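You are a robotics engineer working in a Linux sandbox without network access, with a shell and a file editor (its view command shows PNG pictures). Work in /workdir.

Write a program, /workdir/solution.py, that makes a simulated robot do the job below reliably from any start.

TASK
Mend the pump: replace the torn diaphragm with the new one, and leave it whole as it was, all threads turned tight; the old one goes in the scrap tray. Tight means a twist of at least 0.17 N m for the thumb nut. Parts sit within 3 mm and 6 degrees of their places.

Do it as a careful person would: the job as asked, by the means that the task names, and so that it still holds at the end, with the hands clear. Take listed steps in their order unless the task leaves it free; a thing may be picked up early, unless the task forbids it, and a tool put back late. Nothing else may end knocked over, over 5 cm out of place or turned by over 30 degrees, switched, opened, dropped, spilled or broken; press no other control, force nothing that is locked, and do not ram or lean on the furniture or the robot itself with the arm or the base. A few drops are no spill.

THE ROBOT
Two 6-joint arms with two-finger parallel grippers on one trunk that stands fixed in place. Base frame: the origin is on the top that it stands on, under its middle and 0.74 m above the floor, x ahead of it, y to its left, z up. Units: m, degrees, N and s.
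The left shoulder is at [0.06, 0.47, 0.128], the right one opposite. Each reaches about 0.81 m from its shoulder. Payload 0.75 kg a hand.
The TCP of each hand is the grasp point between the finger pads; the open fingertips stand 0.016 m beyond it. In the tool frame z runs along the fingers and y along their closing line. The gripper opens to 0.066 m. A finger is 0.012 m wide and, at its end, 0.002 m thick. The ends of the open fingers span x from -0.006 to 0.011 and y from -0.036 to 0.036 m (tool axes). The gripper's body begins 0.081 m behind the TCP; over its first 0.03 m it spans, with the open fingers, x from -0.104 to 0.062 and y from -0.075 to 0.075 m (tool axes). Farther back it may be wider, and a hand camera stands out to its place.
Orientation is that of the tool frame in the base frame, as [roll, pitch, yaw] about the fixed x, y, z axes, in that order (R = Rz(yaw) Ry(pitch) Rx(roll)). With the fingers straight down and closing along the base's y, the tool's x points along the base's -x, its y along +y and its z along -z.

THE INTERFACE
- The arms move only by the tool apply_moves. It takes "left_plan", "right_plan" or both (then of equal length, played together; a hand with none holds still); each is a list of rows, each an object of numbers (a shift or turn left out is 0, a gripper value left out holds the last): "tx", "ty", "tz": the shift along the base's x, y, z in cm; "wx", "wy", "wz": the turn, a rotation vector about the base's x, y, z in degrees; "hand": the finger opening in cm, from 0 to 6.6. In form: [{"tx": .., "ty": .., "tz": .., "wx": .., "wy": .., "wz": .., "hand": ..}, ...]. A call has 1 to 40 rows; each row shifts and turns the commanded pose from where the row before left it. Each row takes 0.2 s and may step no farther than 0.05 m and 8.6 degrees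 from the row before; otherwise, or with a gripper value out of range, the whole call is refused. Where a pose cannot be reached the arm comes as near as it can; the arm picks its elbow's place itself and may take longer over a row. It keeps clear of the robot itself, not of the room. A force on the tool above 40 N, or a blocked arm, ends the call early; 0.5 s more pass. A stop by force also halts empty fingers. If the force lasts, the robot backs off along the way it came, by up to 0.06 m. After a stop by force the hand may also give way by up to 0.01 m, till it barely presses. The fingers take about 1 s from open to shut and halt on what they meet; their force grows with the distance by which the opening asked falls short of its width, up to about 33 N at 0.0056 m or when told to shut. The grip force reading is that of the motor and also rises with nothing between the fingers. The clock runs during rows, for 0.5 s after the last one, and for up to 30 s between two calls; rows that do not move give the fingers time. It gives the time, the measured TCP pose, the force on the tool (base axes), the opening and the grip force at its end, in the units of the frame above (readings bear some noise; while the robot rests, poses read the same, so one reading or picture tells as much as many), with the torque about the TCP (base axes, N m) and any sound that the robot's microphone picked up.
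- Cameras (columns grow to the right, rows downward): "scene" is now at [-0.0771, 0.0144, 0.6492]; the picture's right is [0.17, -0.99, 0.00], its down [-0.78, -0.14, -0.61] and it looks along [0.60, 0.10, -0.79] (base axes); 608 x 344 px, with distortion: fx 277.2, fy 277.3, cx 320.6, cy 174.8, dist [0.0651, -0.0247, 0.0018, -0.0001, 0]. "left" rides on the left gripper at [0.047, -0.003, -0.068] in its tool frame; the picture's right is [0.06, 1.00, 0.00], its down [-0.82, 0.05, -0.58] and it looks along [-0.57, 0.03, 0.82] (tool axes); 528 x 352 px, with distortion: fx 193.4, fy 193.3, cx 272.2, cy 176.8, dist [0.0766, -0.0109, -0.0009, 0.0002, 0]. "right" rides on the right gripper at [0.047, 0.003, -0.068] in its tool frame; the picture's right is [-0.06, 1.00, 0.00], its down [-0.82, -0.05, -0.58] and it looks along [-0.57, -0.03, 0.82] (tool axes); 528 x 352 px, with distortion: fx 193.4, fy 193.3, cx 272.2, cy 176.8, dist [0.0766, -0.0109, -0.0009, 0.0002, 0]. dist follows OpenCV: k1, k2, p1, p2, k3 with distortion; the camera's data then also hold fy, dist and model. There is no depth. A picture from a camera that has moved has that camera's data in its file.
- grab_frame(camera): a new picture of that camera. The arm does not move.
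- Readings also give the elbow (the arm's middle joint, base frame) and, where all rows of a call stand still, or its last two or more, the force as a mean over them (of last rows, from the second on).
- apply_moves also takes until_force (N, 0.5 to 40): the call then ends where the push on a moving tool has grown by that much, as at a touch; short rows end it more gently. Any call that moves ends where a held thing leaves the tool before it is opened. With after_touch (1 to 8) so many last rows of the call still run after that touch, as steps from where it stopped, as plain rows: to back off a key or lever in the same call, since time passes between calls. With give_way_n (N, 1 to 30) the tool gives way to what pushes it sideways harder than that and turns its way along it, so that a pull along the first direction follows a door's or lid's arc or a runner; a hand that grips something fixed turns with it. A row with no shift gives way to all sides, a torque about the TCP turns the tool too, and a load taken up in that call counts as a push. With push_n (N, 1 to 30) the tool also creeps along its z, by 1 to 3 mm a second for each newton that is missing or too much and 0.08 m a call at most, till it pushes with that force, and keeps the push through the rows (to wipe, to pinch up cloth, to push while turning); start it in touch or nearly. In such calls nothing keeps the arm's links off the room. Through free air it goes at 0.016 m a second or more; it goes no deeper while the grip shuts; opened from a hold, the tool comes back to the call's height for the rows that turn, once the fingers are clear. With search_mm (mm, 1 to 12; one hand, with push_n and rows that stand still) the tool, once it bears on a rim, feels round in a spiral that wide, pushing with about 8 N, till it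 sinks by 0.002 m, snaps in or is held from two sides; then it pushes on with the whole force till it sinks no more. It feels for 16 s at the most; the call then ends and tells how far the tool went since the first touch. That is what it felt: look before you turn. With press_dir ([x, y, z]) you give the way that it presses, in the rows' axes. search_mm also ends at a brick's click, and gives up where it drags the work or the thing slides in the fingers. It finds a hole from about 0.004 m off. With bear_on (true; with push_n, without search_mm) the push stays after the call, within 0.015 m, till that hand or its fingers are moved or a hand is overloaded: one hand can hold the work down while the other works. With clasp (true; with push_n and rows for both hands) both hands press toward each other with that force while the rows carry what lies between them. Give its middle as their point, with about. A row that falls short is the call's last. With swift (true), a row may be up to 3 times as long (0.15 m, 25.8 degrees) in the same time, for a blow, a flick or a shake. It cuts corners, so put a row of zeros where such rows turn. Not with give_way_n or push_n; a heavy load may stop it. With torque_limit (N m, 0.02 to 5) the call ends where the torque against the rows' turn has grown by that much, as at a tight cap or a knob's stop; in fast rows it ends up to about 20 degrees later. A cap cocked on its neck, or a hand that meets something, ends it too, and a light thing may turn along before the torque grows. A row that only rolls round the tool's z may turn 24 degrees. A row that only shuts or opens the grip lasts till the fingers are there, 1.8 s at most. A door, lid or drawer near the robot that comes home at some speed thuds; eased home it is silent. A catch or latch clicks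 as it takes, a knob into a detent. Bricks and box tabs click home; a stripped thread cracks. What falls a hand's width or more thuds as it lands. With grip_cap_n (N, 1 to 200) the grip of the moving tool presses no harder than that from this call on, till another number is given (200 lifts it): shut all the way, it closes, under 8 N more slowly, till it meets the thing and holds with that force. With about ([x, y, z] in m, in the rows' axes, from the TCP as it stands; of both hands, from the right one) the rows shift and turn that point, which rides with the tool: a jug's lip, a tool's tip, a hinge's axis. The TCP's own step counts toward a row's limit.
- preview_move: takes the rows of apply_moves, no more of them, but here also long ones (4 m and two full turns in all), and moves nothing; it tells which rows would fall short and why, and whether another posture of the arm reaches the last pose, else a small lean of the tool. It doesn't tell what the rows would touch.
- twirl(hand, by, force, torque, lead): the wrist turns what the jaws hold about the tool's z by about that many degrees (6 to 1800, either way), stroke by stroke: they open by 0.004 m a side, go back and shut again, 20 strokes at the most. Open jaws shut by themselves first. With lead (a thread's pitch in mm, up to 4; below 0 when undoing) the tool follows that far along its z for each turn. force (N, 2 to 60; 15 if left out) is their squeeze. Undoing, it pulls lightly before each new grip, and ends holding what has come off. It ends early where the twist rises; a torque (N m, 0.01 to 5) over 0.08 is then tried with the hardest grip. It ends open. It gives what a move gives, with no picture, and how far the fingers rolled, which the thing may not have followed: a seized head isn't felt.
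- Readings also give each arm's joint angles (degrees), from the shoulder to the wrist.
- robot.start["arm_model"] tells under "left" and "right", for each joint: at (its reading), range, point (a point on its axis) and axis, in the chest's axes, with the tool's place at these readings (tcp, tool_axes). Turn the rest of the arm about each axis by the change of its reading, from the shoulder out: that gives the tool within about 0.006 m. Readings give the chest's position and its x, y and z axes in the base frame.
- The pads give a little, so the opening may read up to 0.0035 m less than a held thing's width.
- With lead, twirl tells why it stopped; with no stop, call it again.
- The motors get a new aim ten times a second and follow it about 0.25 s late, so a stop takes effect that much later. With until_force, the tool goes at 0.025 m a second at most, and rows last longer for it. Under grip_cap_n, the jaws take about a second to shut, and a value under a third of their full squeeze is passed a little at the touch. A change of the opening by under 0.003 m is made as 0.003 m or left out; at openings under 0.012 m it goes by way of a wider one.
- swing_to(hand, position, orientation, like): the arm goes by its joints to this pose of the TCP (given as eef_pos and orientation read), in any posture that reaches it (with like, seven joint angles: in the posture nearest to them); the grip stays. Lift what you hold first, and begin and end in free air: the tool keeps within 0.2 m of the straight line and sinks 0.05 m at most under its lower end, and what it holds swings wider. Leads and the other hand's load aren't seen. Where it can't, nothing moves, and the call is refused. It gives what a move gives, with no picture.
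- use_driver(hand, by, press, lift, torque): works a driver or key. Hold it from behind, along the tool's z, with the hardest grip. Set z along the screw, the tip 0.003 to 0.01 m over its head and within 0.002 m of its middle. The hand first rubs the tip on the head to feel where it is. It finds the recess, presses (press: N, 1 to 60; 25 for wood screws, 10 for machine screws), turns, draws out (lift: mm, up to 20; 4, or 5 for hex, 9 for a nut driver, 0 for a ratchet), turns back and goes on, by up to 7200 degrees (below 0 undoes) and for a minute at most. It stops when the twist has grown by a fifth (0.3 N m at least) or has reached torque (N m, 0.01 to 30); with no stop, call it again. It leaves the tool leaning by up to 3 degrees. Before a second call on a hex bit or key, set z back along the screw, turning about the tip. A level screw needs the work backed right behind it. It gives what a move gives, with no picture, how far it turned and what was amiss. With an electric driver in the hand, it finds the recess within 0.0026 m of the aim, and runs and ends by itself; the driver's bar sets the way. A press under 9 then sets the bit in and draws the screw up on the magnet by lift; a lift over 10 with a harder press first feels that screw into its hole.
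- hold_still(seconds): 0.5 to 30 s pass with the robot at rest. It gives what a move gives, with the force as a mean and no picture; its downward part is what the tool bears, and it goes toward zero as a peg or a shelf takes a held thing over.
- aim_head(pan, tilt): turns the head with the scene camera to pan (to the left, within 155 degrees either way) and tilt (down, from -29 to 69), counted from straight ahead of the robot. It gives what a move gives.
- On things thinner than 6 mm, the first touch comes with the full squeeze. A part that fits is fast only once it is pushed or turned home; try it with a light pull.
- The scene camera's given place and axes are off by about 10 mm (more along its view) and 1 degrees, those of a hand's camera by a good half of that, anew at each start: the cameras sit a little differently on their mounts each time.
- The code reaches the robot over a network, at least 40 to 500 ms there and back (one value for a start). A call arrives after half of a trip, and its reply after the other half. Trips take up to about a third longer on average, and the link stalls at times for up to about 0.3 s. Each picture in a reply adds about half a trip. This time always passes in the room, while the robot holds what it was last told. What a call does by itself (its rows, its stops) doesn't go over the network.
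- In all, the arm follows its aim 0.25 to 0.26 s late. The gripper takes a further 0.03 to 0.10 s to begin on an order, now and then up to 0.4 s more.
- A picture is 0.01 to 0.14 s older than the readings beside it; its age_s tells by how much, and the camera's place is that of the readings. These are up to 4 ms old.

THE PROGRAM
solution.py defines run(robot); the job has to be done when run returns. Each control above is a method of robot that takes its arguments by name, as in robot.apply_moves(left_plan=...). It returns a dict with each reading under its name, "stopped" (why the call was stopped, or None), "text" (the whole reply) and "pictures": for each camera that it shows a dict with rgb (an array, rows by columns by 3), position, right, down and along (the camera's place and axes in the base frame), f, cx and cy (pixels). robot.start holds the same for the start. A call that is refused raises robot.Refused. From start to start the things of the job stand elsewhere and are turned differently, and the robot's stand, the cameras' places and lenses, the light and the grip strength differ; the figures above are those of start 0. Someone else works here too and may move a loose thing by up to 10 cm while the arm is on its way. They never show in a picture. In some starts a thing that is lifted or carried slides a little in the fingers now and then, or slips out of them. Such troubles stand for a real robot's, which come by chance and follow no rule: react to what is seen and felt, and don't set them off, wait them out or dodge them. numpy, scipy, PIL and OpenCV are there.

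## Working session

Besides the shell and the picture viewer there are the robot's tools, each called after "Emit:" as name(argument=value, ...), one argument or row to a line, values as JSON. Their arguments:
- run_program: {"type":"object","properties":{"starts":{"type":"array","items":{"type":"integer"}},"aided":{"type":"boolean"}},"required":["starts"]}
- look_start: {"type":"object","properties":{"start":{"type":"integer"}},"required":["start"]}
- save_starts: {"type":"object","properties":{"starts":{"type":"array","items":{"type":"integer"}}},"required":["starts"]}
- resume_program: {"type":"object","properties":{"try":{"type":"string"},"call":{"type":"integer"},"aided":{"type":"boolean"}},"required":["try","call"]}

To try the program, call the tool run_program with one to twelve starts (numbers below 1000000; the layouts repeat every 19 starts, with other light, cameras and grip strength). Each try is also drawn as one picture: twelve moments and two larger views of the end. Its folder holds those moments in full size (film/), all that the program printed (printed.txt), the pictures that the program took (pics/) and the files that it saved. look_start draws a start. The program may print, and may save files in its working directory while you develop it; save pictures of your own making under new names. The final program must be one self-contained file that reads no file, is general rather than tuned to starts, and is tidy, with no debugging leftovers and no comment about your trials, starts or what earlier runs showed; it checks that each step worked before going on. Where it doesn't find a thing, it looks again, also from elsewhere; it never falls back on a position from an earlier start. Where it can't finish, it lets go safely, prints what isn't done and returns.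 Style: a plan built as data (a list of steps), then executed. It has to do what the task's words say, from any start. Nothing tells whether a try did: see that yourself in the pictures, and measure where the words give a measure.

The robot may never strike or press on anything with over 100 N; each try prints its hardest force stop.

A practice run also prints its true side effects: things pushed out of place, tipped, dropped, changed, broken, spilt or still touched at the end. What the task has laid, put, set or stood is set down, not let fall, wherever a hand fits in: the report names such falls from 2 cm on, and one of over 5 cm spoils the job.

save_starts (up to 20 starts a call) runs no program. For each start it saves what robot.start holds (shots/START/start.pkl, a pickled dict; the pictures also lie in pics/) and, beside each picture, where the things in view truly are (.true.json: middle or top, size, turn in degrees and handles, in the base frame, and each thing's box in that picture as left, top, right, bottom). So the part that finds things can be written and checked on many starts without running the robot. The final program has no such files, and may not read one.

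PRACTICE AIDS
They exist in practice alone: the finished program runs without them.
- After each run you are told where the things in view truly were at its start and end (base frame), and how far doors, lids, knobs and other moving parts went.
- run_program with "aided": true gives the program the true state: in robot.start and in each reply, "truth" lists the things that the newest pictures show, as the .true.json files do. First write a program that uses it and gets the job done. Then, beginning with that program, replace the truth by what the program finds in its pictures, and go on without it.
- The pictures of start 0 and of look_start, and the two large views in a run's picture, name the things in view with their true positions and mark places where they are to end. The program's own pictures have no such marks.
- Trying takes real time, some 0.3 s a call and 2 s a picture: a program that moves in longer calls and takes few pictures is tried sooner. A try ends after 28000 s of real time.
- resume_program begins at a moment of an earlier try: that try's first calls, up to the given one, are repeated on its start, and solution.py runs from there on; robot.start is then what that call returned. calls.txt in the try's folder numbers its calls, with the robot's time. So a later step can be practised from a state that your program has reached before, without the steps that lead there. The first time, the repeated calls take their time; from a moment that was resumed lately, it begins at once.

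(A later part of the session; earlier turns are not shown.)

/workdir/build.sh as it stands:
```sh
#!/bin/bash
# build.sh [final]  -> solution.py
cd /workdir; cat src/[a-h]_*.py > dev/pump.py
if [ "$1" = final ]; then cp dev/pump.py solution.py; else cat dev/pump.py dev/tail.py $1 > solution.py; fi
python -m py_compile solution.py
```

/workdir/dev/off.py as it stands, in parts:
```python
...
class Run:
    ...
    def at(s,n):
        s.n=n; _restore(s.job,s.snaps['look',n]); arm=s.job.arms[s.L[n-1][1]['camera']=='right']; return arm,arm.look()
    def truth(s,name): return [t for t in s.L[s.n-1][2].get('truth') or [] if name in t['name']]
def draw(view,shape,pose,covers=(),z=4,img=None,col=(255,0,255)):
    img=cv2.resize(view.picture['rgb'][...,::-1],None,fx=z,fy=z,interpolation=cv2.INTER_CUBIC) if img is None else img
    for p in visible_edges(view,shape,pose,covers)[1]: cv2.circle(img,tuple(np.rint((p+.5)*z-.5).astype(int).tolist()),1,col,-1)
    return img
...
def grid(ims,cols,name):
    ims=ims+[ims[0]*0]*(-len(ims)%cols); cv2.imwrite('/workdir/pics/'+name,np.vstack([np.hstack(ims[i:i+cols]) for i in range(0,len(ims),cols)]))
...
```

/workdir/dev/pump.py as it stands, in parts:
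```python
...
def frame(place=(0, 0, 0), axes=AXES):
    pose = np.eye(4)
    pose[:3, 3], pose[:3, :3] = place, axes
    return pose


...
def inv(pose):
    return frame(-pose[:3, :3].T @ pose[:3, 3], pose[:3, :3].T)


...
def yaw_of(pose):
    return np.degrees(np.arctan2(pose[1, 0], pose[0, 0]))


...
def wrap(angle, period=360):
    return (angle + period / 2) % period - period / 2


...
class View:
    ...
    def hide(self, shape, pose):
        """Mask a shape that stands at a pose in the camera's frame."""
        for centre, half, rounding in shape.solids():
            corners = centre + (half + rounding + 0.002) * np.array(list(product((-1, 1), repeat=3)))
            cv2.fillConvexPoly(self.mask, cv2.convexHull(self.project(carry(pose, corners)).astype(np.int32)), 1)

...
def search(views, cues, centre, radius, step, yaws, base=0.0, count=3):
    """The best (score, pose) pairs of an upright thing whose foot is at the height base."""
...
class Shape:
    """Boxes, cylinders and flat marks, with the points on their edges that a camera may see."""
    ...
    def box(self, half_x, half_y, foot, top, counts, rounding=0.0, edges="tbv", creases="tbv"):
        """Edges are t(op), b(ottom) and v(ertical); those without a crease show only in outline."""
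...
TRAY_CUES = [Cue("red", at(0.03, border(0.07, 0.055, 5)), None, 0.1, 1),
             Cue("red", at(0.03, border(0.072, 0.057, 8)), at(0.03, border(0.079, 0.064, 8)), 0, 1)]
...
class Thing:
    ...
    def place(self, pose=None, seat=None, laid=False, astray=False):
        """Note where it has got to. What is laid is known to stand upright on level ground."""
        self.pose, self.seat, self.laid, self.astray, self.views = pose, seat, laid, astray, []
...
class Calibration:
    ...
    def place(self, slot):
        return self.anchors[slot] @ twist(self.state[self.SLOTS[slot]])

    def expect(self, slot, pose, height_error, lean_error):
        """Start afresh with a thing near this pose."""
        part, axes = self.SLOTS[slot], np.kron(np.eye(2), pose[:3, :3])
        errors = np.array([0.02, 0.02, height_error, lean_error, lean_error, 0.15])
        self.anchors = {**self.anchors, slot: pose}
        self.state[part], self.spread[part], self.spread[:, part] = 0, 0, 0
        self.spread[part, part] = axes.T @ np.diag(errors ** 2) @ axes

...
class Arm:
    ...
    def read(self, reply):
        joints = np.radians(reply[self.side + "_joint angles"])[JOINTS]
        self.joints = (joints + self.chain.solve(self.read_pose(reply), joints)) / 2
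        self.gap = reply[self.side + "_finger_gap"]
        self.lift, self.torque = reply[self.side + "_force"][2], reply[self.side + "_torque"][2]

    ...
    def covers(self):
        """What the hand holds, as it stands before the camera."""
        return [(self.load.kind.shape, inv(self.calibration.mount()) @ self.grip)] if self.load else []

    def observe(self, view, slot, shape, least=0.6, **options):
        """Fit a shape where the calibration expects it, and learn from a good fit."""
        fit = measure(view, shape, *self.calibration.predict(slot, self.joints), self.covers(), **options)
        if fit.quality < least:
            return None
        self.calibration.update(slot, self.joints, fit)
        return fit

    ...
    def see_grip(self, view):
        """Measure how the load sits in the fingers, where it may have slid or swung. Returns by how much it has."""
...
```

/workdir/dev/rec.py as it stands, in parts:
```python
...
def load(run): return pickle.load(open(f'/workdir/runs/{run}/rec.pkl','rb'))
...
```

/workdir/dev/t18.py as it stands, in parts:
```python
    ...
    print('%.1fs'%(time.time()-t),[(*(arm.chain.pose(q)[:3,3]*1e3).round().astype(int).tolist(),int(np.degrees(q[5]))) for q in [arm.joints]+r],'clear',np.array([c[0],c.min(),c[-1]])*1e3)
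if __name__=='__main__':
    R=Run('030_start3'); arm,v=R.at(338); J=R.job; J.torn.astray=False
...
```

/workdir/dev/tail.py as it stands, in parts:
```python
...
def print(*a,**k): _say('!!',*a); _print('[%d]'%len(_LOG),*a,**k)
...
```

Emit:
run_program(
  starts=[400,401,402,403,404,405,406,407,408,409,410,411],
)

```text
start 400: the program ran to its end; ended at 1240 s after 664 calls; force stops 0; side effects: none; picture: runs/045_start400/film.png
truly, at the start (base frame, m): new diaphragm middle [0.266, -0.128, 0.006], turned -29.0 degrees; valve head middle [0.152, 0.095, 0.124], turned 45.0 degrees; thumb nut middle [0.152, 0.069, 0.146], turned 45.0 degrees; thumb nut middle [0.152, 0.122, 0.146], turned 45.0 degrees; torn diaphragm middle [0.152, 0.095, 0.104], turned 45.0 degrees; mend scrap top [0.18, 0.277, 0.004], turned 15.0 degrees; scrap tray middle [0.18, 0.277, 0.015], turned 15.0 degrees
truly, at the end (base frame, m): new diaphragm middle [0.153, 0.095, 0.104], turned -135.0 degrees; valve head middle [0.153, 0.095, 0.124], turned 45.0 degrees; thumb nut middle [0.152, 0.069, 0.147], turned -34.0 degrees; thumb nut middle [0.152, 0.122, 0.147], turned -49.0 degrees; torn diaphragm middle [0.18, 0.275, 0.01], turned 16.0 degrees; mend scrap top [0.18, 0.277, 0.004], turned 15.0 degrees; scrap tray middle [0.18, 0.277, 0.015], turned 15.0 degrees
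The first nut is tight at 0.25 N m.
The second nut is tight at 0.25 N m.
The pump is mended.

start 401: the program ran to its end; ended at 1231 s after 689 calls; force stops 0; side effects: none; picture: runs/045_start401/film.png
truly, at the start (base frame, m): new diaphragm middle [0.284, -0.072, 0.006], turned 11.0 degrees; valve head middle [0.152, 0.095, 0.124], turned 45.0 degrees; thumb nut middle [0.152, 0.069, 0.146], turned 45.0 degrees; thumb nut middle [0.152, 0.122, 0.146], turned 45.0 degrees; torn diaphragm middle [0.152, 0.095, 0.104], turned 45.0 degrees; mend scrap top [0.365, 0.251, 0.004], turned 26.0 degrees; scrap tray middle [0.365, 0.251, 0.015], turned 26.0 degrees
truly, at the end (base frame, m): new diaphragm middle [0.152, 0.096, 0.104], turned -135.0 degrees; valve head middle [0.152, 0.096, 0.124], turned 45.0 degrees; thumb nut middle [0.152, 0.069, 0.147], turned -42.0 degrees; thumb nut middle [0.152, 0.122, 0.147], turned -25.0 degrees; torn diaphragm middle [0.364, 0.249, 0.01], turned 28.0 degrees; mend scrap top [0.365, 0.251, 0.004], turned 26.0 degrees; scrap tray middle [0.365, 0.251, 0.015], turned 26.0 degrees
The first nut is tight at 0.26 N m.
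The second nut is tight at 0.29 N m.
The pump is mended.

start 402: the program ran to its end; ended at 1254 s after 741 calls; force stops 0; side effects: none; picture: runs/045_start402/film.png
truly, at the start (base frame, m): new diaphragm middle [0.104, 0.146, 0.006], turned 156.0 degrees; valve head middle [0.131, 0.046, 0.124], turned -135.0 degrees; thumb nut middle [0.131, 0.072, 0.146], turned -135.0 degrees; thumb nut middle [0.131, 0.02, 0.146], turned -135.0 degrees; torn diaphragm middle [0.131, 0.046, 0.104], turned -135.0 degrees; mend scrap top [0.084, -0.127, 0.004], turned -164.0 degrees; repair leaflet middle [0.441, 0.163, 0.133], turned -149.0 degrees; scrap tray middle [0.084, -0.127, 0.015], turned -164.0 degrees
truly, at the end (base frame, m): new diaphragm middle [0.131, 0.045, 0.104], turned 45.0 degrees; valve head middle [0.131, 0.045, 0.124], turned -135.0 degrees; thumb nut middle [0.131, 0.072, 0.147], turned 126.0 degrees; thumb nut middle [0.131, 0.02, 0.147], turned 127.0 degrees; torn diaphragm middle [0.085, -0.13, 0.01], turned -166.0 degrees; mend scrap top [0.084, -0.127, 0.004], turned -164.0 degrees; repair leaflet middle [0.441, 0.163, 0.133], turned -149.0 degrees
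put the head back: the head does not lie as it did
The first nut is tight at 0.25 N m.
The second nut is tight at 0.26 N m.
The pump is mended.

start 403: the program ran to its end; ended at 1556 s after 803 calls; force stops 0; side effects: none; picture: runs/045_start403/film.png
truly, at the start (base frame, m): new diaphragm middle [0.432, -0.063, 0.006], turned 51.0 degrees; valve head middle [0.187, -0.131, 0.124], turned 135.0 degrees; thumb nut middle [0.214, -0.131, 0.146], turned 135.0 degrees; thumb nut middle [0.161, -0.131, 0.146], turned 135.0 degrees; torn diaphragm middle [0.187, -0.131, 0.104], turned 135.0 degrees; mend scrap top [0.138, 0.117, 0.004], turned 171.0 degrees; repair leaflet middle [0.377, -0.473, 0.133], turned 135.0 degrees
truly, at the end (base frame, m): new diaphragm middle [0.188, -0.131, 0.104], turned -45.0 degrees; valve head middle [0.187, -0.131, 0.124], turned 135.0 degrees; thumb nut middle [0.214, -0.131, 0.147], turned 43.0 degrees; thumb nut middle [0.161, -0.131, 0.147], turned 38.0 degrees; torn diaphragm middle [0.139, 0.116, 0.01], turned -9.0 degrees; mend scrap top [0.138, 0.117, 0.004], turned 171.0 degrees; repair leaflet middle [0.377, -0.473, 0.133], turned 135.0 degrees
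fit the new diaphragm: there is no way to the chosen place
fit the new diaphragm: the new diaphragm does not lie as it did
The first nut is tight at 0.26 N m.
The second nut is tight at 0.25 N m.
The pump is mended.

start 404: the program ran to its end; ended at 1224 s after 759 calls; force stops 0; side effects: none; picture: runs/045_start404/film.png
truly, at the start (base frame, m): new diaphragm middle [0.061, 0.242, 0.006], turned -70.0 degrees; valve head middle [0.131, 0.046, 0.124], turned -135.0 degrees; thumb nut middle [0.131, 0.072, 0.146], turned -135.0 degrees; thumb nut middle [0.131, 0.02, 0.146], turned -135.0 degrees; torn diaphragm middle [0.131, 0.046, 0.104], turned -135.0 degrees; mend scrap top [0.06, -0.184, 0.004], turned -103.0 degrees; repair leaflet middle [0.432, 0.177, 0.133], turned -137.0 degrees
truly, at the end (base frame, m): new diaphragm middle [0.131, 0.046, 0.104], turned -135.0 degrees; valve head middle [0.131, 0.047, 0.124], turned -135.0 degrees; thumb nut middle [0.131, 0.072, 0.147], turned 123.0 degrees; thumb nut middle [0.131, 0.02, 0.147], turned 170.0 degrees; torn diaphragm middle [0.045, -0.218, 0.01], turned 73.0 degrees; mend scrap top [0.059, -0.189, 0.004], turned -103.0 degrees; repair leaflet middle [0.432, 0.177, 0.133], turned -137.0 degrees
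put the head back: the head does not lie as it did
The first nut is tight at 0.26 N m.
The second nut is tight at 0.26 N m.
The pump is mended.

start 405: the program ran to its end; ended at 1207 s after 670 calls; force stops 0; side effects: none; picture: runs/045_start405/film.png
truly, at the start (base frame, m): new diaphragm middle [0.114, -0.035, 0.006], turned 14.0 degrees; valve head middle [0.152, 0.095, 0.124], turned 45.0 degrees; thumb nut middle [0.152, 0.069, 0.146], turned 45.0 degrees; thumb nut middle [0.152, 0.122, 0.146], turned 45.0 degrees; torn diaphragm middle [0.152, 0.095, 0.104], turned 45.0 degrees; mend scrap top [0.263, 0.371, 0.004], turned 71.0 degrees; scrap tray middle [0.263, 0.371, 0.015], turned 71.0 degrees
truly, at the end (base frame, m): new diaphragm middle [0.152, 0.096, 0.104], turned 45.0 degrees; valve head middle [0.152, 0.096, 0.124], turned 45.0 degrees; thumb nut middle [0.152, 0.069, 0.147], turned -21.0 degrees; thumb nut middle [0.152, 0.122, 0.147], turned -17.0 degrees; torn diaphragm middle [0.265, 0.368, 0.01], turned 73.0 degrees; mend scrap top [0.263, 0.371, 0.004], turned 71.0 degrees; scrap tray middle [0.263, 0.371, 0.015], turned 71.0 degrees
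The first nut is tight at 0.27 N m.
The second nut is tight at 0.28 N m.
The pump is mended.

start 406: the program ran to its end; ended at 1378 s after 826 calls; force stops 0; side effects: none; picture: runs/045_start406/film.png
truly, at the start (base frame, m): new diaphragm middle [0.295, -0.285, 0.006], turned 62.0 degrees; valve head middle [0.09, -0.075, 0.124], turned 90.0 degrees; thumb nut middle [0.109, -0.093, 0.146], turned 90.0 degrees; thumb nut middle [0.072, -0.056, 0.146], turned 90.0 degrees; torn diaphragm middle [0.09, -0.075, 0.104], turned 90.0 degrees; mend scrap top [0.13, 0.137, 0.004], turned 78.0 degrees
truly, at the end (base frame, m): new diaphragm middle [0.09, -0.075, 0.104], turned 90.0 degrees; valve head middle [0.09, -0.074, 0.124], turned 90.0 degrees; thumb nut middle [0.108, -0.094, 0.147], turned 40.0 degrees; thumb nut middle [0.071, -0.057, 0.147], turned 6.0 degrees; torn diaphragm middle [0.133, 0.135, 0.01], turned 78.0 degrees; mend scrap top [0.13, 0.137, 0.004], turned 78.0 degrees
The first nut is tight at 0.27 N m.
The second nut is tight at 0.29 N m.
The pump is mended.

start 407: the program ran to its end; ended at 1387 s after 724 calls; force stops 0; side effects: none; picture: runs/045_start407/film.png
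truly, at the start (base frame, m): new diaphragm middle [0.004, 0.13, 0.006], turned -78.0 degrees; valve head middle [0.131, 0.046, 0.124], turned -135.0 degrees; thumb nut middle [0.131, 0.072, 0.146], turned -135.0 degrees; thumb nut middle [0.131, 0.02, 0.146], turned -135.0 degrees; torn diaphragm middle [0.131, 0.046, 0.104], turned -135.0 degrees; mend scrap top [0.051, -0.17, 0.004], turned -160.0 degrees; repair leaflet middle [0.509, 0.125, 0.133], turned -118.0 degrees
truly, at the end (base frame, m): new diaphragm middle [0.13, 0.045, 0.104], turned 45.0 degrees; valve head middle [0.131, 0.046, 0.124], turned -135.0 degrees; thumb nut middle [0.131, 0.072, 0.147], turned 111.0 degrees; thumb nut middle [0.131, 0.02, 0.147], turned -103.0 degrees; torn diaphragm middle [0.062, -0.175, 0.01], turned -70.0 degrees; mend scrap top [0.051, -0.17, 0.004], turned -160.0 degrees
The first nut is tight at 0.25 N m.
The second nut is tight at 0.27 N m.
The pump is mended.

start 408: the program ran to its end; ended at 1174 s after 643 calls; force stops 0; side effects: none; picture: runs/045_start408/film.png
truly, at the start (base frame, m): new diaphragm middle [0.234, 0.174, 0.006], turned -29.0 degrees; valve head middle [0.152, 0.095, 0.124], turned 45.0 degrees; thumb nut middle [0.152, 0.069, 0.146], turned 45.0 degrees; thumb nut middle [0.152, 0.122, 0.146], turned 45.0 degrees; torn diaphragm middle [0.152, 0.095, 0.104], turned 45.0 degrees; mend scrap top [0.303, 0.307, 0.004], turned 30.0 degrees; scrap tray middle [0.303, 0.307, 0.015], turned 30.0 degrees
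truly, at the end (base frame, m): new diaphragm middle [0.153, 0.095, 0.104], turned -135.0 degrees; valve head middle [0.152, 0.095, 0.124], turned 45.0 degrees; thumb nut middle [0.152, 0.069, 0.147], turned -50.0 degrees; thumb nut middle [0.152, 0.122, 0.147], turned -51.0 degrees; torn diaphragm middle [0.303, 0.305, 0.01], turned 30.0 degrees; mend scrap top [0.303, 0.307, 0.004], turned 30.0 degrees; scrap tray middle [0.303, 0.307, 0.015], turned 30.0 degrees
The first nut is tight at 0.28 N m.
The second nut is tight at 0.25 N m.
The pump is mended.

start 409: the program ran to its end; ended at 1086 s after 675 calls; force stops 0; side effects: none; picture: runs/045_start409/film.png
truly, at the start (base frame, m): new diaphragm middle [0.192, -0.14, 0.006], turned -63.0 degrees; valve head middle [0.152, 0.095, 0.124], turned 45.0 degrees; thumb nut middle [0.152, 0.069, 0.146], turned 45.0 degrees; thumb nut middle [0.152, 0.122, 0.146], turned 45.0 degrees; torn diaphragm middle [0.152, 0.095, 0.104], turned 45.0 degrees; mend scrap top [0.351, 0.267, 0.004], turned 18.0 degrees; scrap tray middle [0.351, 0.267, 0.015], turned 18.0 degrees
truly, at the end (base frame, m): new diaphragm middle [0.152, 0.095, 0.104], turned -135.0 degrees; valve head middle [0.152, 0.095, 0.124], turned 45.0 degrees; thumb nut middle [0.152, 0.069, 0.147], turned -9.0 degrees; thumb nut middle [0.152, 0.122, 0.147], turned 113.0 degrees; torn diaphragm middle [0.349, 0.265, 0.01], turned 18.0 degrees; mend scrap top [0.351, 0.267, 0.004], turned 18.0 degrees; scrap tray middle [0.351, 0.267, 0.015], turned 18.0 degrees
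The first nut is tight at 0.25 N m.
The second nut is tight at 0.29 N m.
The pump is mended.

start 410: the program ran to its end; ended at 1184 s after 719 calls; force stops 0; side effects: none; picture: runs/045_start410/film.png
truly, at the start (base frame, m): new diaphragm middle [0.08, -0.207, 0.006], turned -69.0 degrees; valve head middle [0.117, 0.06, 0.124], turned 45.0 degrees; thumb nut middle [0.117, 0.034, 0.146], turned 45.0 degrees; thumb nut middle [0.117, 0.086, 0.146], turned 45.0 degrees; torn diaphragm middle [0.117, 0.06, 0.104], turned 45.0 degrees; mend scrap top [0.322, 0.09, 0.004], turned 35.0 degrees; scrap tray middle [0.322, 0.09, 0.015], turned 35.0 degrees
truly, at the end (base frame, m): new diaphragm middle [0.117, 0.06, 0.104], turned -135.0 degrees; valve head middle [0.116, 0.06, 0.124], turned 45.0 degrees; thumb nut middle [0.117, 0.034, 0.147], turned -54.0 degrees; thumb nut middle [0.117, 0.086, 0.147], turned -68.0 degrees; torn diaphragm middle [0.321, 0.09, 0.01], turned 35.0 degrees; mend scrap top [0.322, 0.09, 0.004], turned 35.0 degrees
The first nut is tight at 0.31 N m.
The second nut is tight at 0.30 N m.
The pump is mended.

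start 411: the program ran to its end; ended at 1150 s after 663 calls; force stops 0; side effects: none; picture: runs/045_start411/film.png
truly, at the start (base frame, m): new diaphragm middle [0.1, -0.087, 0.006], turned 55.0 degrees; valve head middle [0.117, 0.06, 0.124], turned 45.0 degrees; thumb nut middle [0.117, 0.034, 0.146], turned 45.0 degrees; thumb nut middle [0.117, 0.086, 0.146], turned 45.0 degrees; torn diaphragm middle [0.117, 0.06, 0.104], turned 45.0 degrees; mend scrap top [0.354, 0.168, 0.004], turned 22.0 degrees; scrap tray middle [0.354, 0.168, 0.015], turned 22.0 degrees
truly, at the end (base frame, m): new diaphragm middle [0.117, 0.06, 0.104], turned 45.0 degrees; valve head middle [0.117, 0.061, 0.124], turned 45.0 degrees; thumb nut middle [0.117, 0.034, 0.147], turned -17.0 degrees; thumb nut middle [0.117, 0.086, 0.147], turned -40.0 degrees; torn diaphragm middle [0.352, 0.166, 0.01], turned 22.0 degrees; mend scrap top [0.354, 0.168, 0.004], turned 22.0 degrees
The first nut is tight at 0.26 N m.
The second nut is tight at 0.29 N m.
The pump is mended.
```

View /workdir/runs/045_start404/film.png

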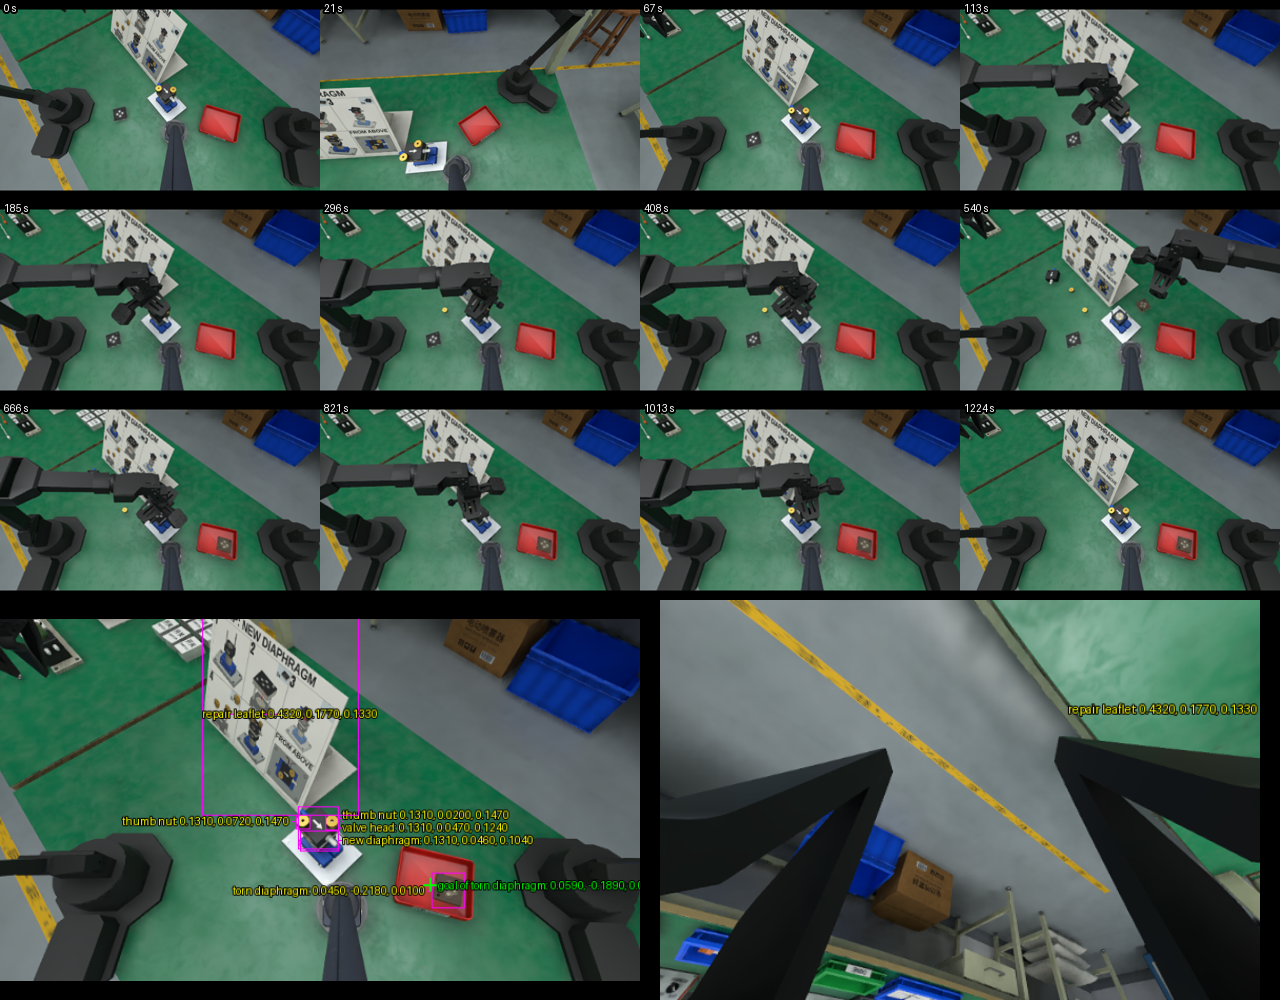

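```bash
cd /workdir/runs/045_start404 && ls; ls pics | wc -l; ls pics | grep png | head -80 | tr '\n' ' '; head -5 calls.txt; cat printed.txt
```

```text
calls.txt
film
film.png
pics
printed.txt
solution.py
174
000_left.png 000_right.png 000_scene.png 002_scene.png 004_scene.png 006_scene.png 008_scene.png 010_scene.png 017_scene.png 019_scene.png 021_scene.png 024_left.png 026_left.png 029_left.png 033_left.png 036_left.png 040_left.png 044_scene.png 047_left.png 052_left.png 138_left.png 143_left.png 154_left.png 160_left.png 245_left.png 248_left.png 259_left.png 264_left.png 284_left.png 288_left.png 289_left.png 292_left.png 302_left.png 307_left.png 327_left.png 330_left.png 333_left.png 342_left.png 349_right.png 353_right.png 366_right.png 370_right.png 373_right.png 375_right.png 384_right.png 388_left.png 391_left.png 403_left.png 406_left.png 411_left.png 419_left.png 444_left.png 447_left.png 450_left.png 453_left.png 456_left.png 459_left.png 479_left.png 482_left.png 486_left.png 495_left.png 515_left.png 518_left.png 521_left.png 525_left.png 538_left.png 541_left.png 546_left.png 553_left.png 558_left.png 562_left.png 567_left.png 638_left.png 643_left.png 646_left.png 656_left.png 659_left.png 664_left.png 667_left.png 672_left.png 1 3.2 s aim_head
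2 3.2 s grab_frame
3 5.1 s aim_head
4 5.1 s grab_frame
5 7.0 s aim_head
put the head back: the head does not lie as it did
The first nut is tight at 0.26 N m.
The second nut is tight at 0.26 N m.
The pump is mended.
```

```bash
cd /workdir/runs/045_start404 && sed -n 366,390p calls.txt; python - <<'EOF'
import cv2,numpy as np,json
ims=[]
for n in (370,373,375,384):
    im=cv2.imread(f'pics/{n}_right.png'); im=cv2.resize(im,None,fx=1.5,fy=1.5); cv2.putText(im,str(n),(5,25),0,0.8,(0,255,255),2); ims.append(im)
    j=json.load(open(f'pics/{n}_right.json')); print(n,{k:j[k] for k in j if k in('position','along','right')})
cv2.imwrite('/workdir/pics/m404.png',np.vstack([np.hstack(ims[:2]),np.hstack(ims[2:])]))
EOF
```

```text
366 633.6 s grab_frame
367 635.3 s apply_moves
368 636.5 s apply_moves
369 637.7 s apply_moves
370 638.8 s apply_moves
371 640.0 s apply_moves
372 641.2 s apply_moves
373 642.3 s apply_moves
374 642.4 s grab_frame
375 643.7 s apply_moves
376 644.9 s apply_moves
377 646.0 s apply_moves
378 647.2 s apply_moves
379 648.3 s apply_moves
380 649.5 s apply_moves
381 650.7 s apply_moves
382 651.8 s apply_moves
383 653.0 s apply_moves
384 654.2 s apply_moves
385 655.3 s apply_moves
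386 656.5 s apply_moves
387 657.6 s apply_moves
388 658.8 s apply_moves
389 660.0 s apply_moves
390 661.1 s apply_moves
370 {'position': [0.2619, -0.0389, 0.1195], 'right': [0.4168, -0.9087, 0.0251], 'along': [-0.5357, -0.2678, -0.8008]}
373 {'position': [0.203, -0.1482, 0.2665], 'right': [-0.8962, -0.4425, 0.0296], 'along': [-0.2815, 0.5159, -0.8091]}
375 {'position': [0.0839, -0.234, 0.1462], 'right': [-0.3958, -0.9182, 0.0158], 'along': [-0.5407, 0.2191, -0.8121]}
384 {'position': [0.0841, -0.234, 0.1415], 'right': [-0.3985, -0.9165, 0.0328], 'along': [-0.5383, 0.2048, -0.8175]}
```

View /workdir/pics/m404.png

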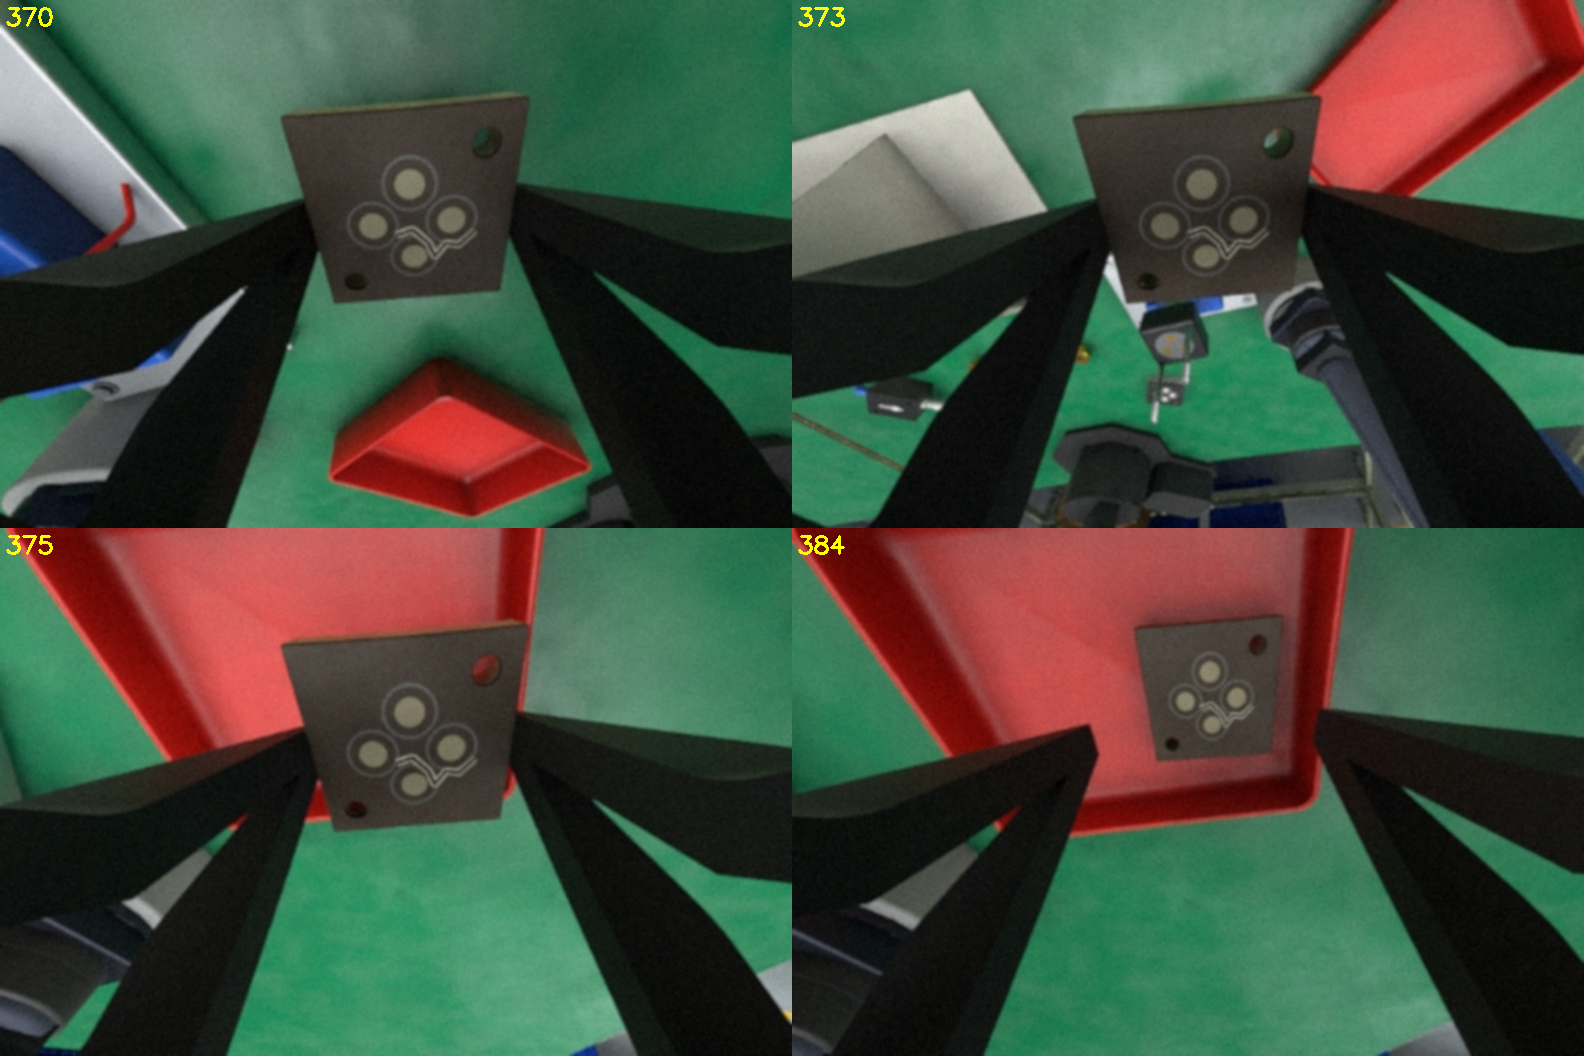

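```bash
cd /workdir/dev && ls ../runs | grep -E "^04[0134]" | tr '\n' ' '; grep -n "covered red\|see_tray" -B3 ../runs/044_start289/trace.txt | cut -c1-200; cat > t41.py <<'EOF'
import sys,re,glob
from off import *
from multiprocessing import Pool
def one(name):
    try:
        tr=open(f'/workdir/runs/{name}/trace.txt').read().split('\n')
        R=Run(name)
    except Exception as e: return name+' '+repr(e)
    ns=[int(l.split()[0]) for l in tr if 'covered red' in l]
    if len(ns)<2: return name+' none'
    n=ns[-2]
    arm,view=R.at(n); job=R.job
    arm.see_grip(view); view.hide(*arm.covers()[0])
    yaws=yaw_of(job.tray)+np.arange(-9,10,3)
    score,seen=search([view],TRAY_CUES,job.tray[:2,3],0.05,0.002,yaws,count=1)[0]
    d=(inv(job.tray)@seen)[:2,3]*1e3
    # truth: where the load was put against the tray, and where the program thought so
    m=ns[-1]; tt=None
    R.n=m; torn=R.truth('torn'); tray=R.truth('scrap tray')
    s=R.snaps['look',m]; tp=[t for t in s['things'] if t['name']=='torn diaphragm'][0]['pose']
    err=None
    if torn and tray:
        true_off=np.array(torn[0]['centre'][:2])-np.array(tray[0]['centre'][:2])
        est=tp[:2,3]-true_off
        err=(inv(job.tray)@frame((*est,0)))[:2,3]*1e3
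    return f'{name} {arm.side} score {score:.2f} refine {d} yaw {wrap(yaw_of(seen)-yaw_of(job.tray),180):.0f} true {err}'
if __name__=='__main__':
    names=sorted(p.split('/')[-1] for p in glob.glob('/workdir/runs/04[0134]_*'))
    with Pool(4) as p:
        for r in p.imap(one,names): print(r,flush=True)
EOF
nproc; timeout 550 python t41.py
```

```text
040_start112 040_start118 040_start124 040_start125 040_start126 040_start127 040_start128 040_start129 040_start130 040_start131 040_start132 040_start133 041_start118 041_start128 041_start134 041_start135 041_start136 041_start138 041_start139 041_start140 041_start141 041_start142 041_start143 043_start212 043_start214 043_start215 043_start216 043_start217 043_start218 043_start219 043_start220 043_start221 043_start222 043_start223 044_start224 044_start225 044_start226 044_start227 044_start228 044_start229 044_start231 044_start232 044_start251 044_start289 044_start308 249- 370 > shut_on left torn diaphragm
250- 373       fit#41 q0.81 [0.1 0.  0.3 0.4 0.1 0.1]
251- 373     grip [  2.2  -0.   18.2  -0.7  -0.7 180. ] gap 0.0534 square True world [332.4 138.5  37.6] y119.7 l0.5
252: 373 > see_tray left
--
257- 375     route left [array([136., 115.,  74.])]
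258- 377       fit#43 q0.82 [ 0.  0.  0.  0. -0. -0.]
259- 377     grip [  2.2  -0.   18.2  -0.8  -1.  180. ] gap 0.0534 square True world [142.6 115.8  53.8] y80.6 l0.1
260: 377     covered red 0.000
--
262- 383     lower [ 1.1  0.8 12.5 -0.   0.1 -0.2] F[ 0.4  2.3 11. ]
263- 386       fit#44 q0.91 [-0.5  0.2 -0.5  0.  -0.1  0. ]
264- 386     track torn diaphragm [140.8 118.2   3.6] y81.0 l0.0 [2.39, 0.04]
265: 386     covered red 0.000
2
040_start112 right score 0.81 refine [ 3.1 -9.5] yaw -6 true [ 4.3 -0.9]
040_start118 none
040_start124 left score 1.00 refine [ 1.9 -0.6] yaw 0 true [1.9 0.6]
040_start125 left score 0.97 refine [ 2.1 -4. ] yaw 0 true [ 2.7 -2.5]
040_start126 left score 0.86 refine [ 3.  -7.9] yaw 3 true [1.7 0.2]
040_start127 left score 0.99 refine [ 1.3 -1.6] yaw 0 true [ 1.5 -1.4]
040_start128 none
040_start129 left score 1.00 refine [ 3.  -2.7] yaw 0 true [ 1.3 -0.3]
040_start130 left score 0.97 refine [-4. -2.] yaw 0 true [-4.2  4.2]
040_start131 right score 0.99 refine [-2.5  1.3] yaw 0 true [-3.1  2.3]
040_start132 left score 0.79 refine [-2.8 -3.5] yaw 0 true [-3.6 -0.5]
040_start133 left score 0.90 refine [-0.4 -6.3] yaw 0 true [-0.7  0.3]
041_start118 left score 0.93 refine [-0.3  2. ] yaw 0 true [ 0.5 -1.3]
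041_start128 right score 0.87 refine [0.3 6.3] yaw -3 true [-1.1  1.1]
041_start134 left score 0.95 refine [-0.1 -8.2] yaw 0 true [-0.4  1.6]
041_start135 left score 0.78 refine [ 2.6 -8.1] yaw 0 true [ 2.1 -2.6]
041_start136 right score 0.92 refine [-5.9 -6.7] yaw -3 true [-3.6  2.4]
041_start138 right score 0.95 refine [-0.5  1.9] yaw 0 true [-0.2 -3.5]
041_start139 left score 0.97 refine [ 2.6 -1.2] yaw 3 true [ 2.5 -1. ]
041_start140 left score 0.92 refine [ 0.4 -2. ] yaw 3 true [-0.3  2.7]
041_start141 right score 0.74 refine [ 4.6 17.5] yaw 0 true [ 1.6 16.7]
041_start142 left score 0.86 refine [ 1.5 -5.5] yaw 3 true [-0.7 -1. ]
041_start143 left score 0.93 refine [2.5 1.3] yaw 0 true [1.2 1. ]
043_start212 right score 0.74 refine [-2.5 -1.3] yaw 0 true [-3.3  4.2]
043_start214 right score 0.79 refine [ 3.2 11.2] yaw -3 true [2.5 2.5]
043_start215 left score 0.72 refine [ 1.  -8.2] yaw 3 true [-0.3  1.1]
043_start216 left score 0.98 refine [-0.8  3.9] yaw 0 true [-1.4  5.5]
043_start217 right score 0.99 refine [-4.9  8.7] yaw 0 true [-5.   8.8]
043_start218 left score 0.58 refine [  2.4 -19.9] yaw 3 true [0.6 0.2]
043_start219 left score 0.71 refine [  2.6 -11.4] yaw 6 true [-1.4  0.8]
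043_start220 left score 0.94 refine [ 0.4 -2.8] yaw 0 true [ 1.7 -3.4]
043_start221 left score 0.89 refine [ 1.9 -0.7] yaw 0 true [ 0.4 -0.3]
043_start222 left score 0.99 refine [ 1.3 -1.6] yaw 0 true [ 1.2 -0.9]
043_start223 right score 0.97 refine [-1.2  7.1] yaw -3 true [-3.2 -0.4]
044_start224 left score 0.87 refine [ 1.6 -4.2] yaw 3 true [-1.   0.7]
044_start225 left score 0.95 refine [-8.4  7.6] yaw 0 true [-8.3  8.1]
044_start226 right score 0.98 refine [-1.9 -0.6] yaw 0 true [-1.   0.8]
044_start227 left score 0.97 refine [-0.2 -4.5] yaw 0 true [-0.3 -0.3]
044_start228 left score 0.99 refine [0. 0.] yaw 0 true [0.4 0.3]
044_start229 left score 0.97 refine [ 2.3 -6.8] yaw 0 true [1.1 0.6]
044_start231 right score 0.96 refine [-3.2  3.1] yaw 0 true [-4.5  9. ]
044_start232 left score 0.93 refine [-0.3  2. ] yaw 0 true [-2.2  2.9]
044_start251 left score 0.84 refine [2.  0.3] yaw 0 true [1.4 0.4]
044_start289 left score 0.91 refine [0.7 8.2] yaw 0 true [-0.8 -1.9]
044_start308 left score 0.79 refine [-1.3  7.9] yaw 3 true [-0.2  3. ]
```

```bash
cd /workdir/dev && cat > t42.py <<'EOF'
import sys,re,glob,time
from off import *
from multiprocessing import Pool
RIM=Shape().box(0.075,0.06,0,0.03,(30,24,2),creases="")
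def one(name):
    tr=open(f'/workdir/runs/{name}/trace.txt').read().split('\n')
    R=Run(name)
    ns=[int(l.split()[0]) for l in tr if 'covered red' in l]
    if len(ns)<2: return name+' none',None
    n=ns[-2]; m=ns[-1]
    R.n=m; torn=R.truth('torn'); tray=R.truth('scrap tray')
    s=R.snaps['look',m]; tp=[t for t in s['things'] if t['name']=='torn diaphragm'][0]['pose']
    est=tp[:2,3]-(np.array(torn[0]['centre'][:2])-np.array(tray[0]['centre'][:2]))
    out=name
    for off in ((0,0,0),(0.02,0,0),(0,-0.02,0),(-0.015,0.015,0)):
        arm,view=R.at(n); job=R.job
        arm.see_grip(view); view.hide(*arm.covers()[0])
        t0=time.process_time()
        arm.calibration.expect("loose",job.tray@frame(off),0.002,0.004)
        fit=arm.observe(view,"loose",RIM,0.3,tries=24,reach=24)
        if fit is None: out+=' | none'; continue
        seen=arm.calibration.place("loose")
        err=(inv(seen)@frame((*est,0)))[:2,3]*1e3
        out+=f' | q{fit.quality:.2f} {err} z{seen[2,3]*1e3:.1f} {time.process_time()-t0:.1f}s'
        if off==(0,0,0): im=draw(view,RIM,fit.pose,z=1)
    return out,im
if __name__=='__main__':
    names=sorted(p.split('/')[-1] for p in glob.glob('/workdir/runs/04[0134]_*'))
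    ims=[]
    with Pool(2) as p:
        for r,im in p.imap(one,names):
            print(r,flush=True)
            if im is not None: ims.append(im)
    grid(ims[:16],4,'tray_a.png')
EOF
timeout 570 python t42.py
```

```text
040_start112 | q1.00 [0.7 1.3] z-1.4 0.0s | q1.00 [-0.6 -0.3] z-0.0 0.1s | q1.00 [-0.3  0.2] z-0.0 0.1s | q1.00 [ -1.5 -15.6] z-1.3 0.1s
040_start118 none
040_start124 | q0.96 [0.7 0.2] z-1.3 0.0s | q0.96 [-0.  -0.3] z-1.3 0.1s | q0.96 [-1.   0.7] z-1.3 0.1s | q0.97 [  0.1 -14.3] z-2.6 0.1s
040_start125 | q0.97 [ 1.6 -0.2] z-0.6 0.0s | q0.97 [-0.  -0.2] z-0.6 0.1s | q0.97 [-0.4 -0. ] z-0.6 0.1s | q0.92 [  2.8 -23.5] z-0.6 0.1s
040_start126 | q1.00 [ 0.7 -1.6] z-2.5 0.0s | q1.00 [-0.6 -2.1] z-2.5 0.1s | q0.96 [ 0.2 -2.3] z-1.5 0.1s | q0.96 [  0.7 -14.1] z-1.4 0.1s
040_start127 | q0.94 [ 0.9 -0.3] z-2.0 0.0s | q0.77 [0.2 0.4] z-2.0 0.1s | q0.94 [-1.6 -0.2] z-1.9 0.1s | q0.78 [  0.1 -16. ] z-3.6 0.1s
040_start128 none
040_start129 | q0.95 [0.5 0.3] z-1.1 0.0s | q0.95 [-0.7  0.2] z-1.1 0.1s | q0.93 [-1.7  0.6] z-1.0 0.1s | q0.93 [  0.1 -14.8] z-2.4 0.0s
040_start130 | q0.97 [-0.8  2.3] z0.6 0.0s | q0.90 [-1.2 10.5] z0.6 0.1s | q0.90 [-1.7 11.4] z-0.4 0.0s | q0.94 [ -1.1 -10.6] z-0.3 0.1s
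040_start131 | q0.96 [-2.1  0.9] z-1.3 0.0s | q0.96 [-0.9  0.6] z0.2 0.1s | q0.90 [-2.2 22.2] z-1.3 0.0s | q0.77 [-2. -7.] z-1.4 0.1s
040_start132 | q1.00 [-2.2 -1.2] z-0.9 0.0s | q0.97 [-2.7  0.8] z-2.2 0.1s | q1.00 [-2.8 -0.8] z-0.9 0.1s | q1.00 [ 1.5 -2. ] z-0.9 0.0s
040_start133 | q1.00 [-1.  -1.2] z-0.2 0.0s | q1.00 [-1.5 -1.4] z0.7 0.1s | q1.00 [-1.7 -0.7] z-0.2 0.1s | q1.00 [ 1.6 -3. ] z0.7 0.0s
041_start118 | q0.97 [ 1.2 -2.3] z-0.6 0.0s | q0.97 [-1.5 -0.7] z0.4 0.1s | q0.96 [ 1.2 18.7] z-0.6 0.0s | q0.74 [ 12.4 -10.5] z-7.5 0.1s
041_start128 | q0.97 [-0.2 -1.7] z-2.0 0.0s | q0.91 [-0.9 -2.7] z-2.0 0.1s | q0.96 [-0.2 21.1] z-2.0 0.0s | q0.91 [-0.6 -2.9] z-0.8 0.2s
041_start134 | q1.00 [-0.2  0.3] z-0.2 0.0s | q1.00 [0.6 1.7] z-1.7 0.1s | q1.00 [1.1 2.1] z-1.6 0.0s | q1.00 [  0.2 -13. ] z-0.2 0.1s
041_start135 | q1.00 [ 1.1 -1.5] z-0.7 0.0s | q1.00 [ 0.3 -1.9] z-0.7 0.1s | q1.00 [0.2 0.2] z-2.0 0.1s | q1.00 [  0.5 -17.2] z-2.1 0.1s
041_start136 | q1.00 [ 0.2 -0. ] z0.6 0.0s | q0.80 [-0.9  9.6] z0.6 0.1s | q1.00 [-0.1  0.5] z0.5 0.1s | q0.96 [  1.1 -12.9] z0.6 0.0s
041_start138 | q0.94 [ 0.4 -1.3] z0.3 0.0s | q0.94 [ 0.1 -1.1] z0.4 0.1s | q0.97 [ 0.5 16.5] z0.3 0.0s | q0.78 [-1.1 -7.7] z-0.7 0.1s
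041_start139 | q0.97 [ 1.3 -0.5] z-1.4 0.0s | q0.97 [ 0.8 -0.4] z-1.4 0.1s | q0.97 [-1.  -0.4] z-1.3 0.1s | q0.90 [  1.6 -16.3] z-1.4 0.0s
041_start140 | q0.97 [1.  1.1] z-0.3 0.0s | q0.81 [2.5 9.3] z-1.5 0.1s | q0.94 [0.  3.7] z-1.4 0.1s | q0.97 [2.9 0.2] z-2.6 0.0s
041_start141 | q0.96 [-0.  -0.8] z-1.3 0.0s | q0.96 [-1.  -0.5] z-1.3 0.1s | q0.87 [-0.4 -0.4] z-1.4 0.1s | q0.93 [ 0.  -1.2] z-0.5 0.1s
041_start142 | q1.00 [ 0.5 -0.6] z-1.0 0.0s | q0.90 [-1.2  1.7] z-2.4 0.1s | q0.94 [-0.6  1.1] z-2.4 0.1s | q0.93 [ -0.3 -15.9] z-2.4 0.0s
041_start143 | q0.96 [ 0.3 -0.5] z-1.6 0.0s | q0.96 [-0.4 -0.9] z-1.6 0.1s | q0.91 [-0.5 -0.1] z-2.9 0.1s | q0.93 [ -0.4 -13.8] z-2.9 0.1s
043_start212 | q1.00 [-1.5  0.9] z-0.8 0.0s | q1.00 [-2.3  1.1] z-0.8 0.1s | q1.00 [-1.7  1.4] z-0.9 0.0s | q1.00 [-0.7  0.4] z-0.8 0.1s
043_start214 | q1.00 [0.4 1.3] z-0.8 0.0s | q1.00 [0.1 1.4] z-0.7 0.1s | q1.00 [ 0.5 22.4] z-0.8 0.0s | q0.78 [ -1. -10.] z-1.7 0.1s
043_start215 | q1.00 [ 0.  -2.3] z0.1 0.0s | q1.00 [ 0.7 -0.7] z-1.2 0.1s | q1.00 [-0.  -2.1] z0.1 0.1s | q1.00 [  1.5 -14.2] z-1.2 0.0s
043_start216 | q0.95 [0.9 2. ] z-2.7 0.0s | q0.84 [0.6 4.6] z-2.7 0.1s | q0.90 [-0.6 10.2] z-1.4 0.1s | q0.97 [ 1.3 -9.3] z-2.7 0.0s
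043_start217 | q0.94 [-1.9  0.2] z-0.8 0.0s | q0.90 [-1.7  0. ] z-1.9 0.1s | q0.90 [-0.8 28.6] z-1.9 0.0s | q0.93 [ 1.4 -2.5] z-0.9 0.0s
043_start218 | q1.00 [ 0.1 -0.2] z-0.1 0.0s | q1.00 [0.6 1.1] z-1.3 0.1s | q1.00 [0.3 0.1] z-0.1 0.0s | q0.95 [ -0.8 -12.6] z-1.3 0.0s
043_start219 | q1.00 [ 0.1 -2.1] z-0.1 0.0s | q1.00 [-0.5 -2.5] z-0.1 0.1s | q1.00 [ 0.6 -1.6] z-0.1 0.1s | q0.96 [  0.6 -15.6] z-0.1 0.0s
043_start220 | q1.00 [ 1.1 -1.1] z-0.4 0.0s | q0.94 [-0.3 -0.7] z-0.4 0.1s | q0.94 [-1.  -0.5] z-0.4 0.1s | q0.93 [ 10.7 -18.1] z-11.5 0.0s
043_start221 | q0.95 [ 0.2 -0.5] z-2.3 0.0s | q0.95 [-2.1 -1.1] z-3.6 0.1s | q0.86 [-0.5  8. ] z-3.6 0.1s | q0.97 [  0.  -15.5] z-3.6 0.1s
043_start222 | q0.95 [ 1.1 -0.3] z-1.5 0.0s | q0.92 [-0.5 -0.1] z-2.9 0.1s | q0.93 [-0.1 -0. ] z-2.9 0.1s | q0.85 [  0.4 -15.6] z-2.9 0.1s
043_start223 | q1.00 [-1.6 -2.7] z-1.1 0.0s | q1.00 [-1.2  2. ] z-0.1 0.1s | q1.00 [-0.4 19.5] z-0.1 0.0s | q0.84 [  1.3 -10. ] z-1.0 0.1s
044_start224 | q0.97 [-0.6  0.7] z0.2 0.0s | q0.97 [-2.1  0.6] z0.2 0.1s | q0.97 [-1.8  2.4] z-1.0 0.1s | q0.97 [ -0.8 -13.9] z-1.1 0.0s
044_start225 | q0.95 [-1.   0.9] z0.5 0.0s | q0.95 [-1.5  1.2] z0.5 0.1s | q0.87 [-1.5 28.1] z-0.5 0.0s | q0.95 [-0.5 -0.4] z0.6 0.0s
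044_start226 | q0.96 [-1.2  0.5] z-1.3 0.0s | q0.96 [-0.1  0.1] z0.2 0.1s | q0.91 [-1.3 20.8] z-1.3 0.0s | q0.80 [ 1.  -7.7] z-1.3 0.1s
044_start227 | q1.00 [-1.2  0.3] z-0.6 0.0s | q0.97 [-0.5  1. ] z-0.6 0.1s | q1.00 [-1.7  0.8] z-0.6 0.1s | q1.00 [  0.9 -15.6] z-1.8 0.1s
044_start228 | q0.95 [-0.9  0.2] z-0.5 0.0s | q0.95 [-2.3  0.9] z-0.5 0.1s | q0.95 [-1.6  0.7] z-0.5 0.1s | q0.95 [ 0.7 -0.6] z-0.5 0.0s
044_start229 | q0.97 [1.1 0.7] z-1.4 0.0s | q0.97 [0.7 0.1] z-1.4 0.1s | q0.64 [-1.  11.1] z-1.4 0.3s | q0.97 [  0.3 -13.9] z-2.7 0.1s
044_start231 | q0.85 [-1.7  9.4] z-0.4 0.1s | q0.84 [-1.8 10.1] z0.6 0.1s | q0.84 [-0.9 10.2] z0.5 0.1s | q0.97 [ 0.3 -6. ] z0.6 0.0s
044_start232 | q0.94 [-0.3  0.2] z-0.7 0.0s | q0.93 [-2.  -0.1] z-1.9 0.1s | q0.90 [-0.3 22.9] z-0.7 0.0s | q0.78 [12.3 -9.9] z-9.7 0.1s
044_start251 | q0.94 [0.9 0. ] z-0.0 0.0s | q0.94 [-0.1 -0.3] z-0.1 0.1s | q0.87 [ 0.8 20.4] z-0.1 0.0s | q0.94 [ 1.5 -0. ] z0.0 0.2s
044_start289 | q1.00 [-0.7 -0.8] z0.3 0.0s | q1.00 [-1.4  1.5] z0.3 0.1s | q1.00 [-0.7 18.1] z0.3 0.0s | q1.00 [-1.1 -2.1] z-0.8 0.1s
044_start308 | q1.00 [-0.2  1.9] z-0.8 0.0s | q0.96 [-1.4  1.9] z-0.8 0.1s | q0.96 [-0.2 23. ] z-0.8 0.0s | q0.79 [ 11.  -10.3] z-8.5 0.1s
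```

```bash
cd /workdir && ./build.sh && grep -n "tray" runs/045_start404/printed.txt
```

```text
(no output)
```

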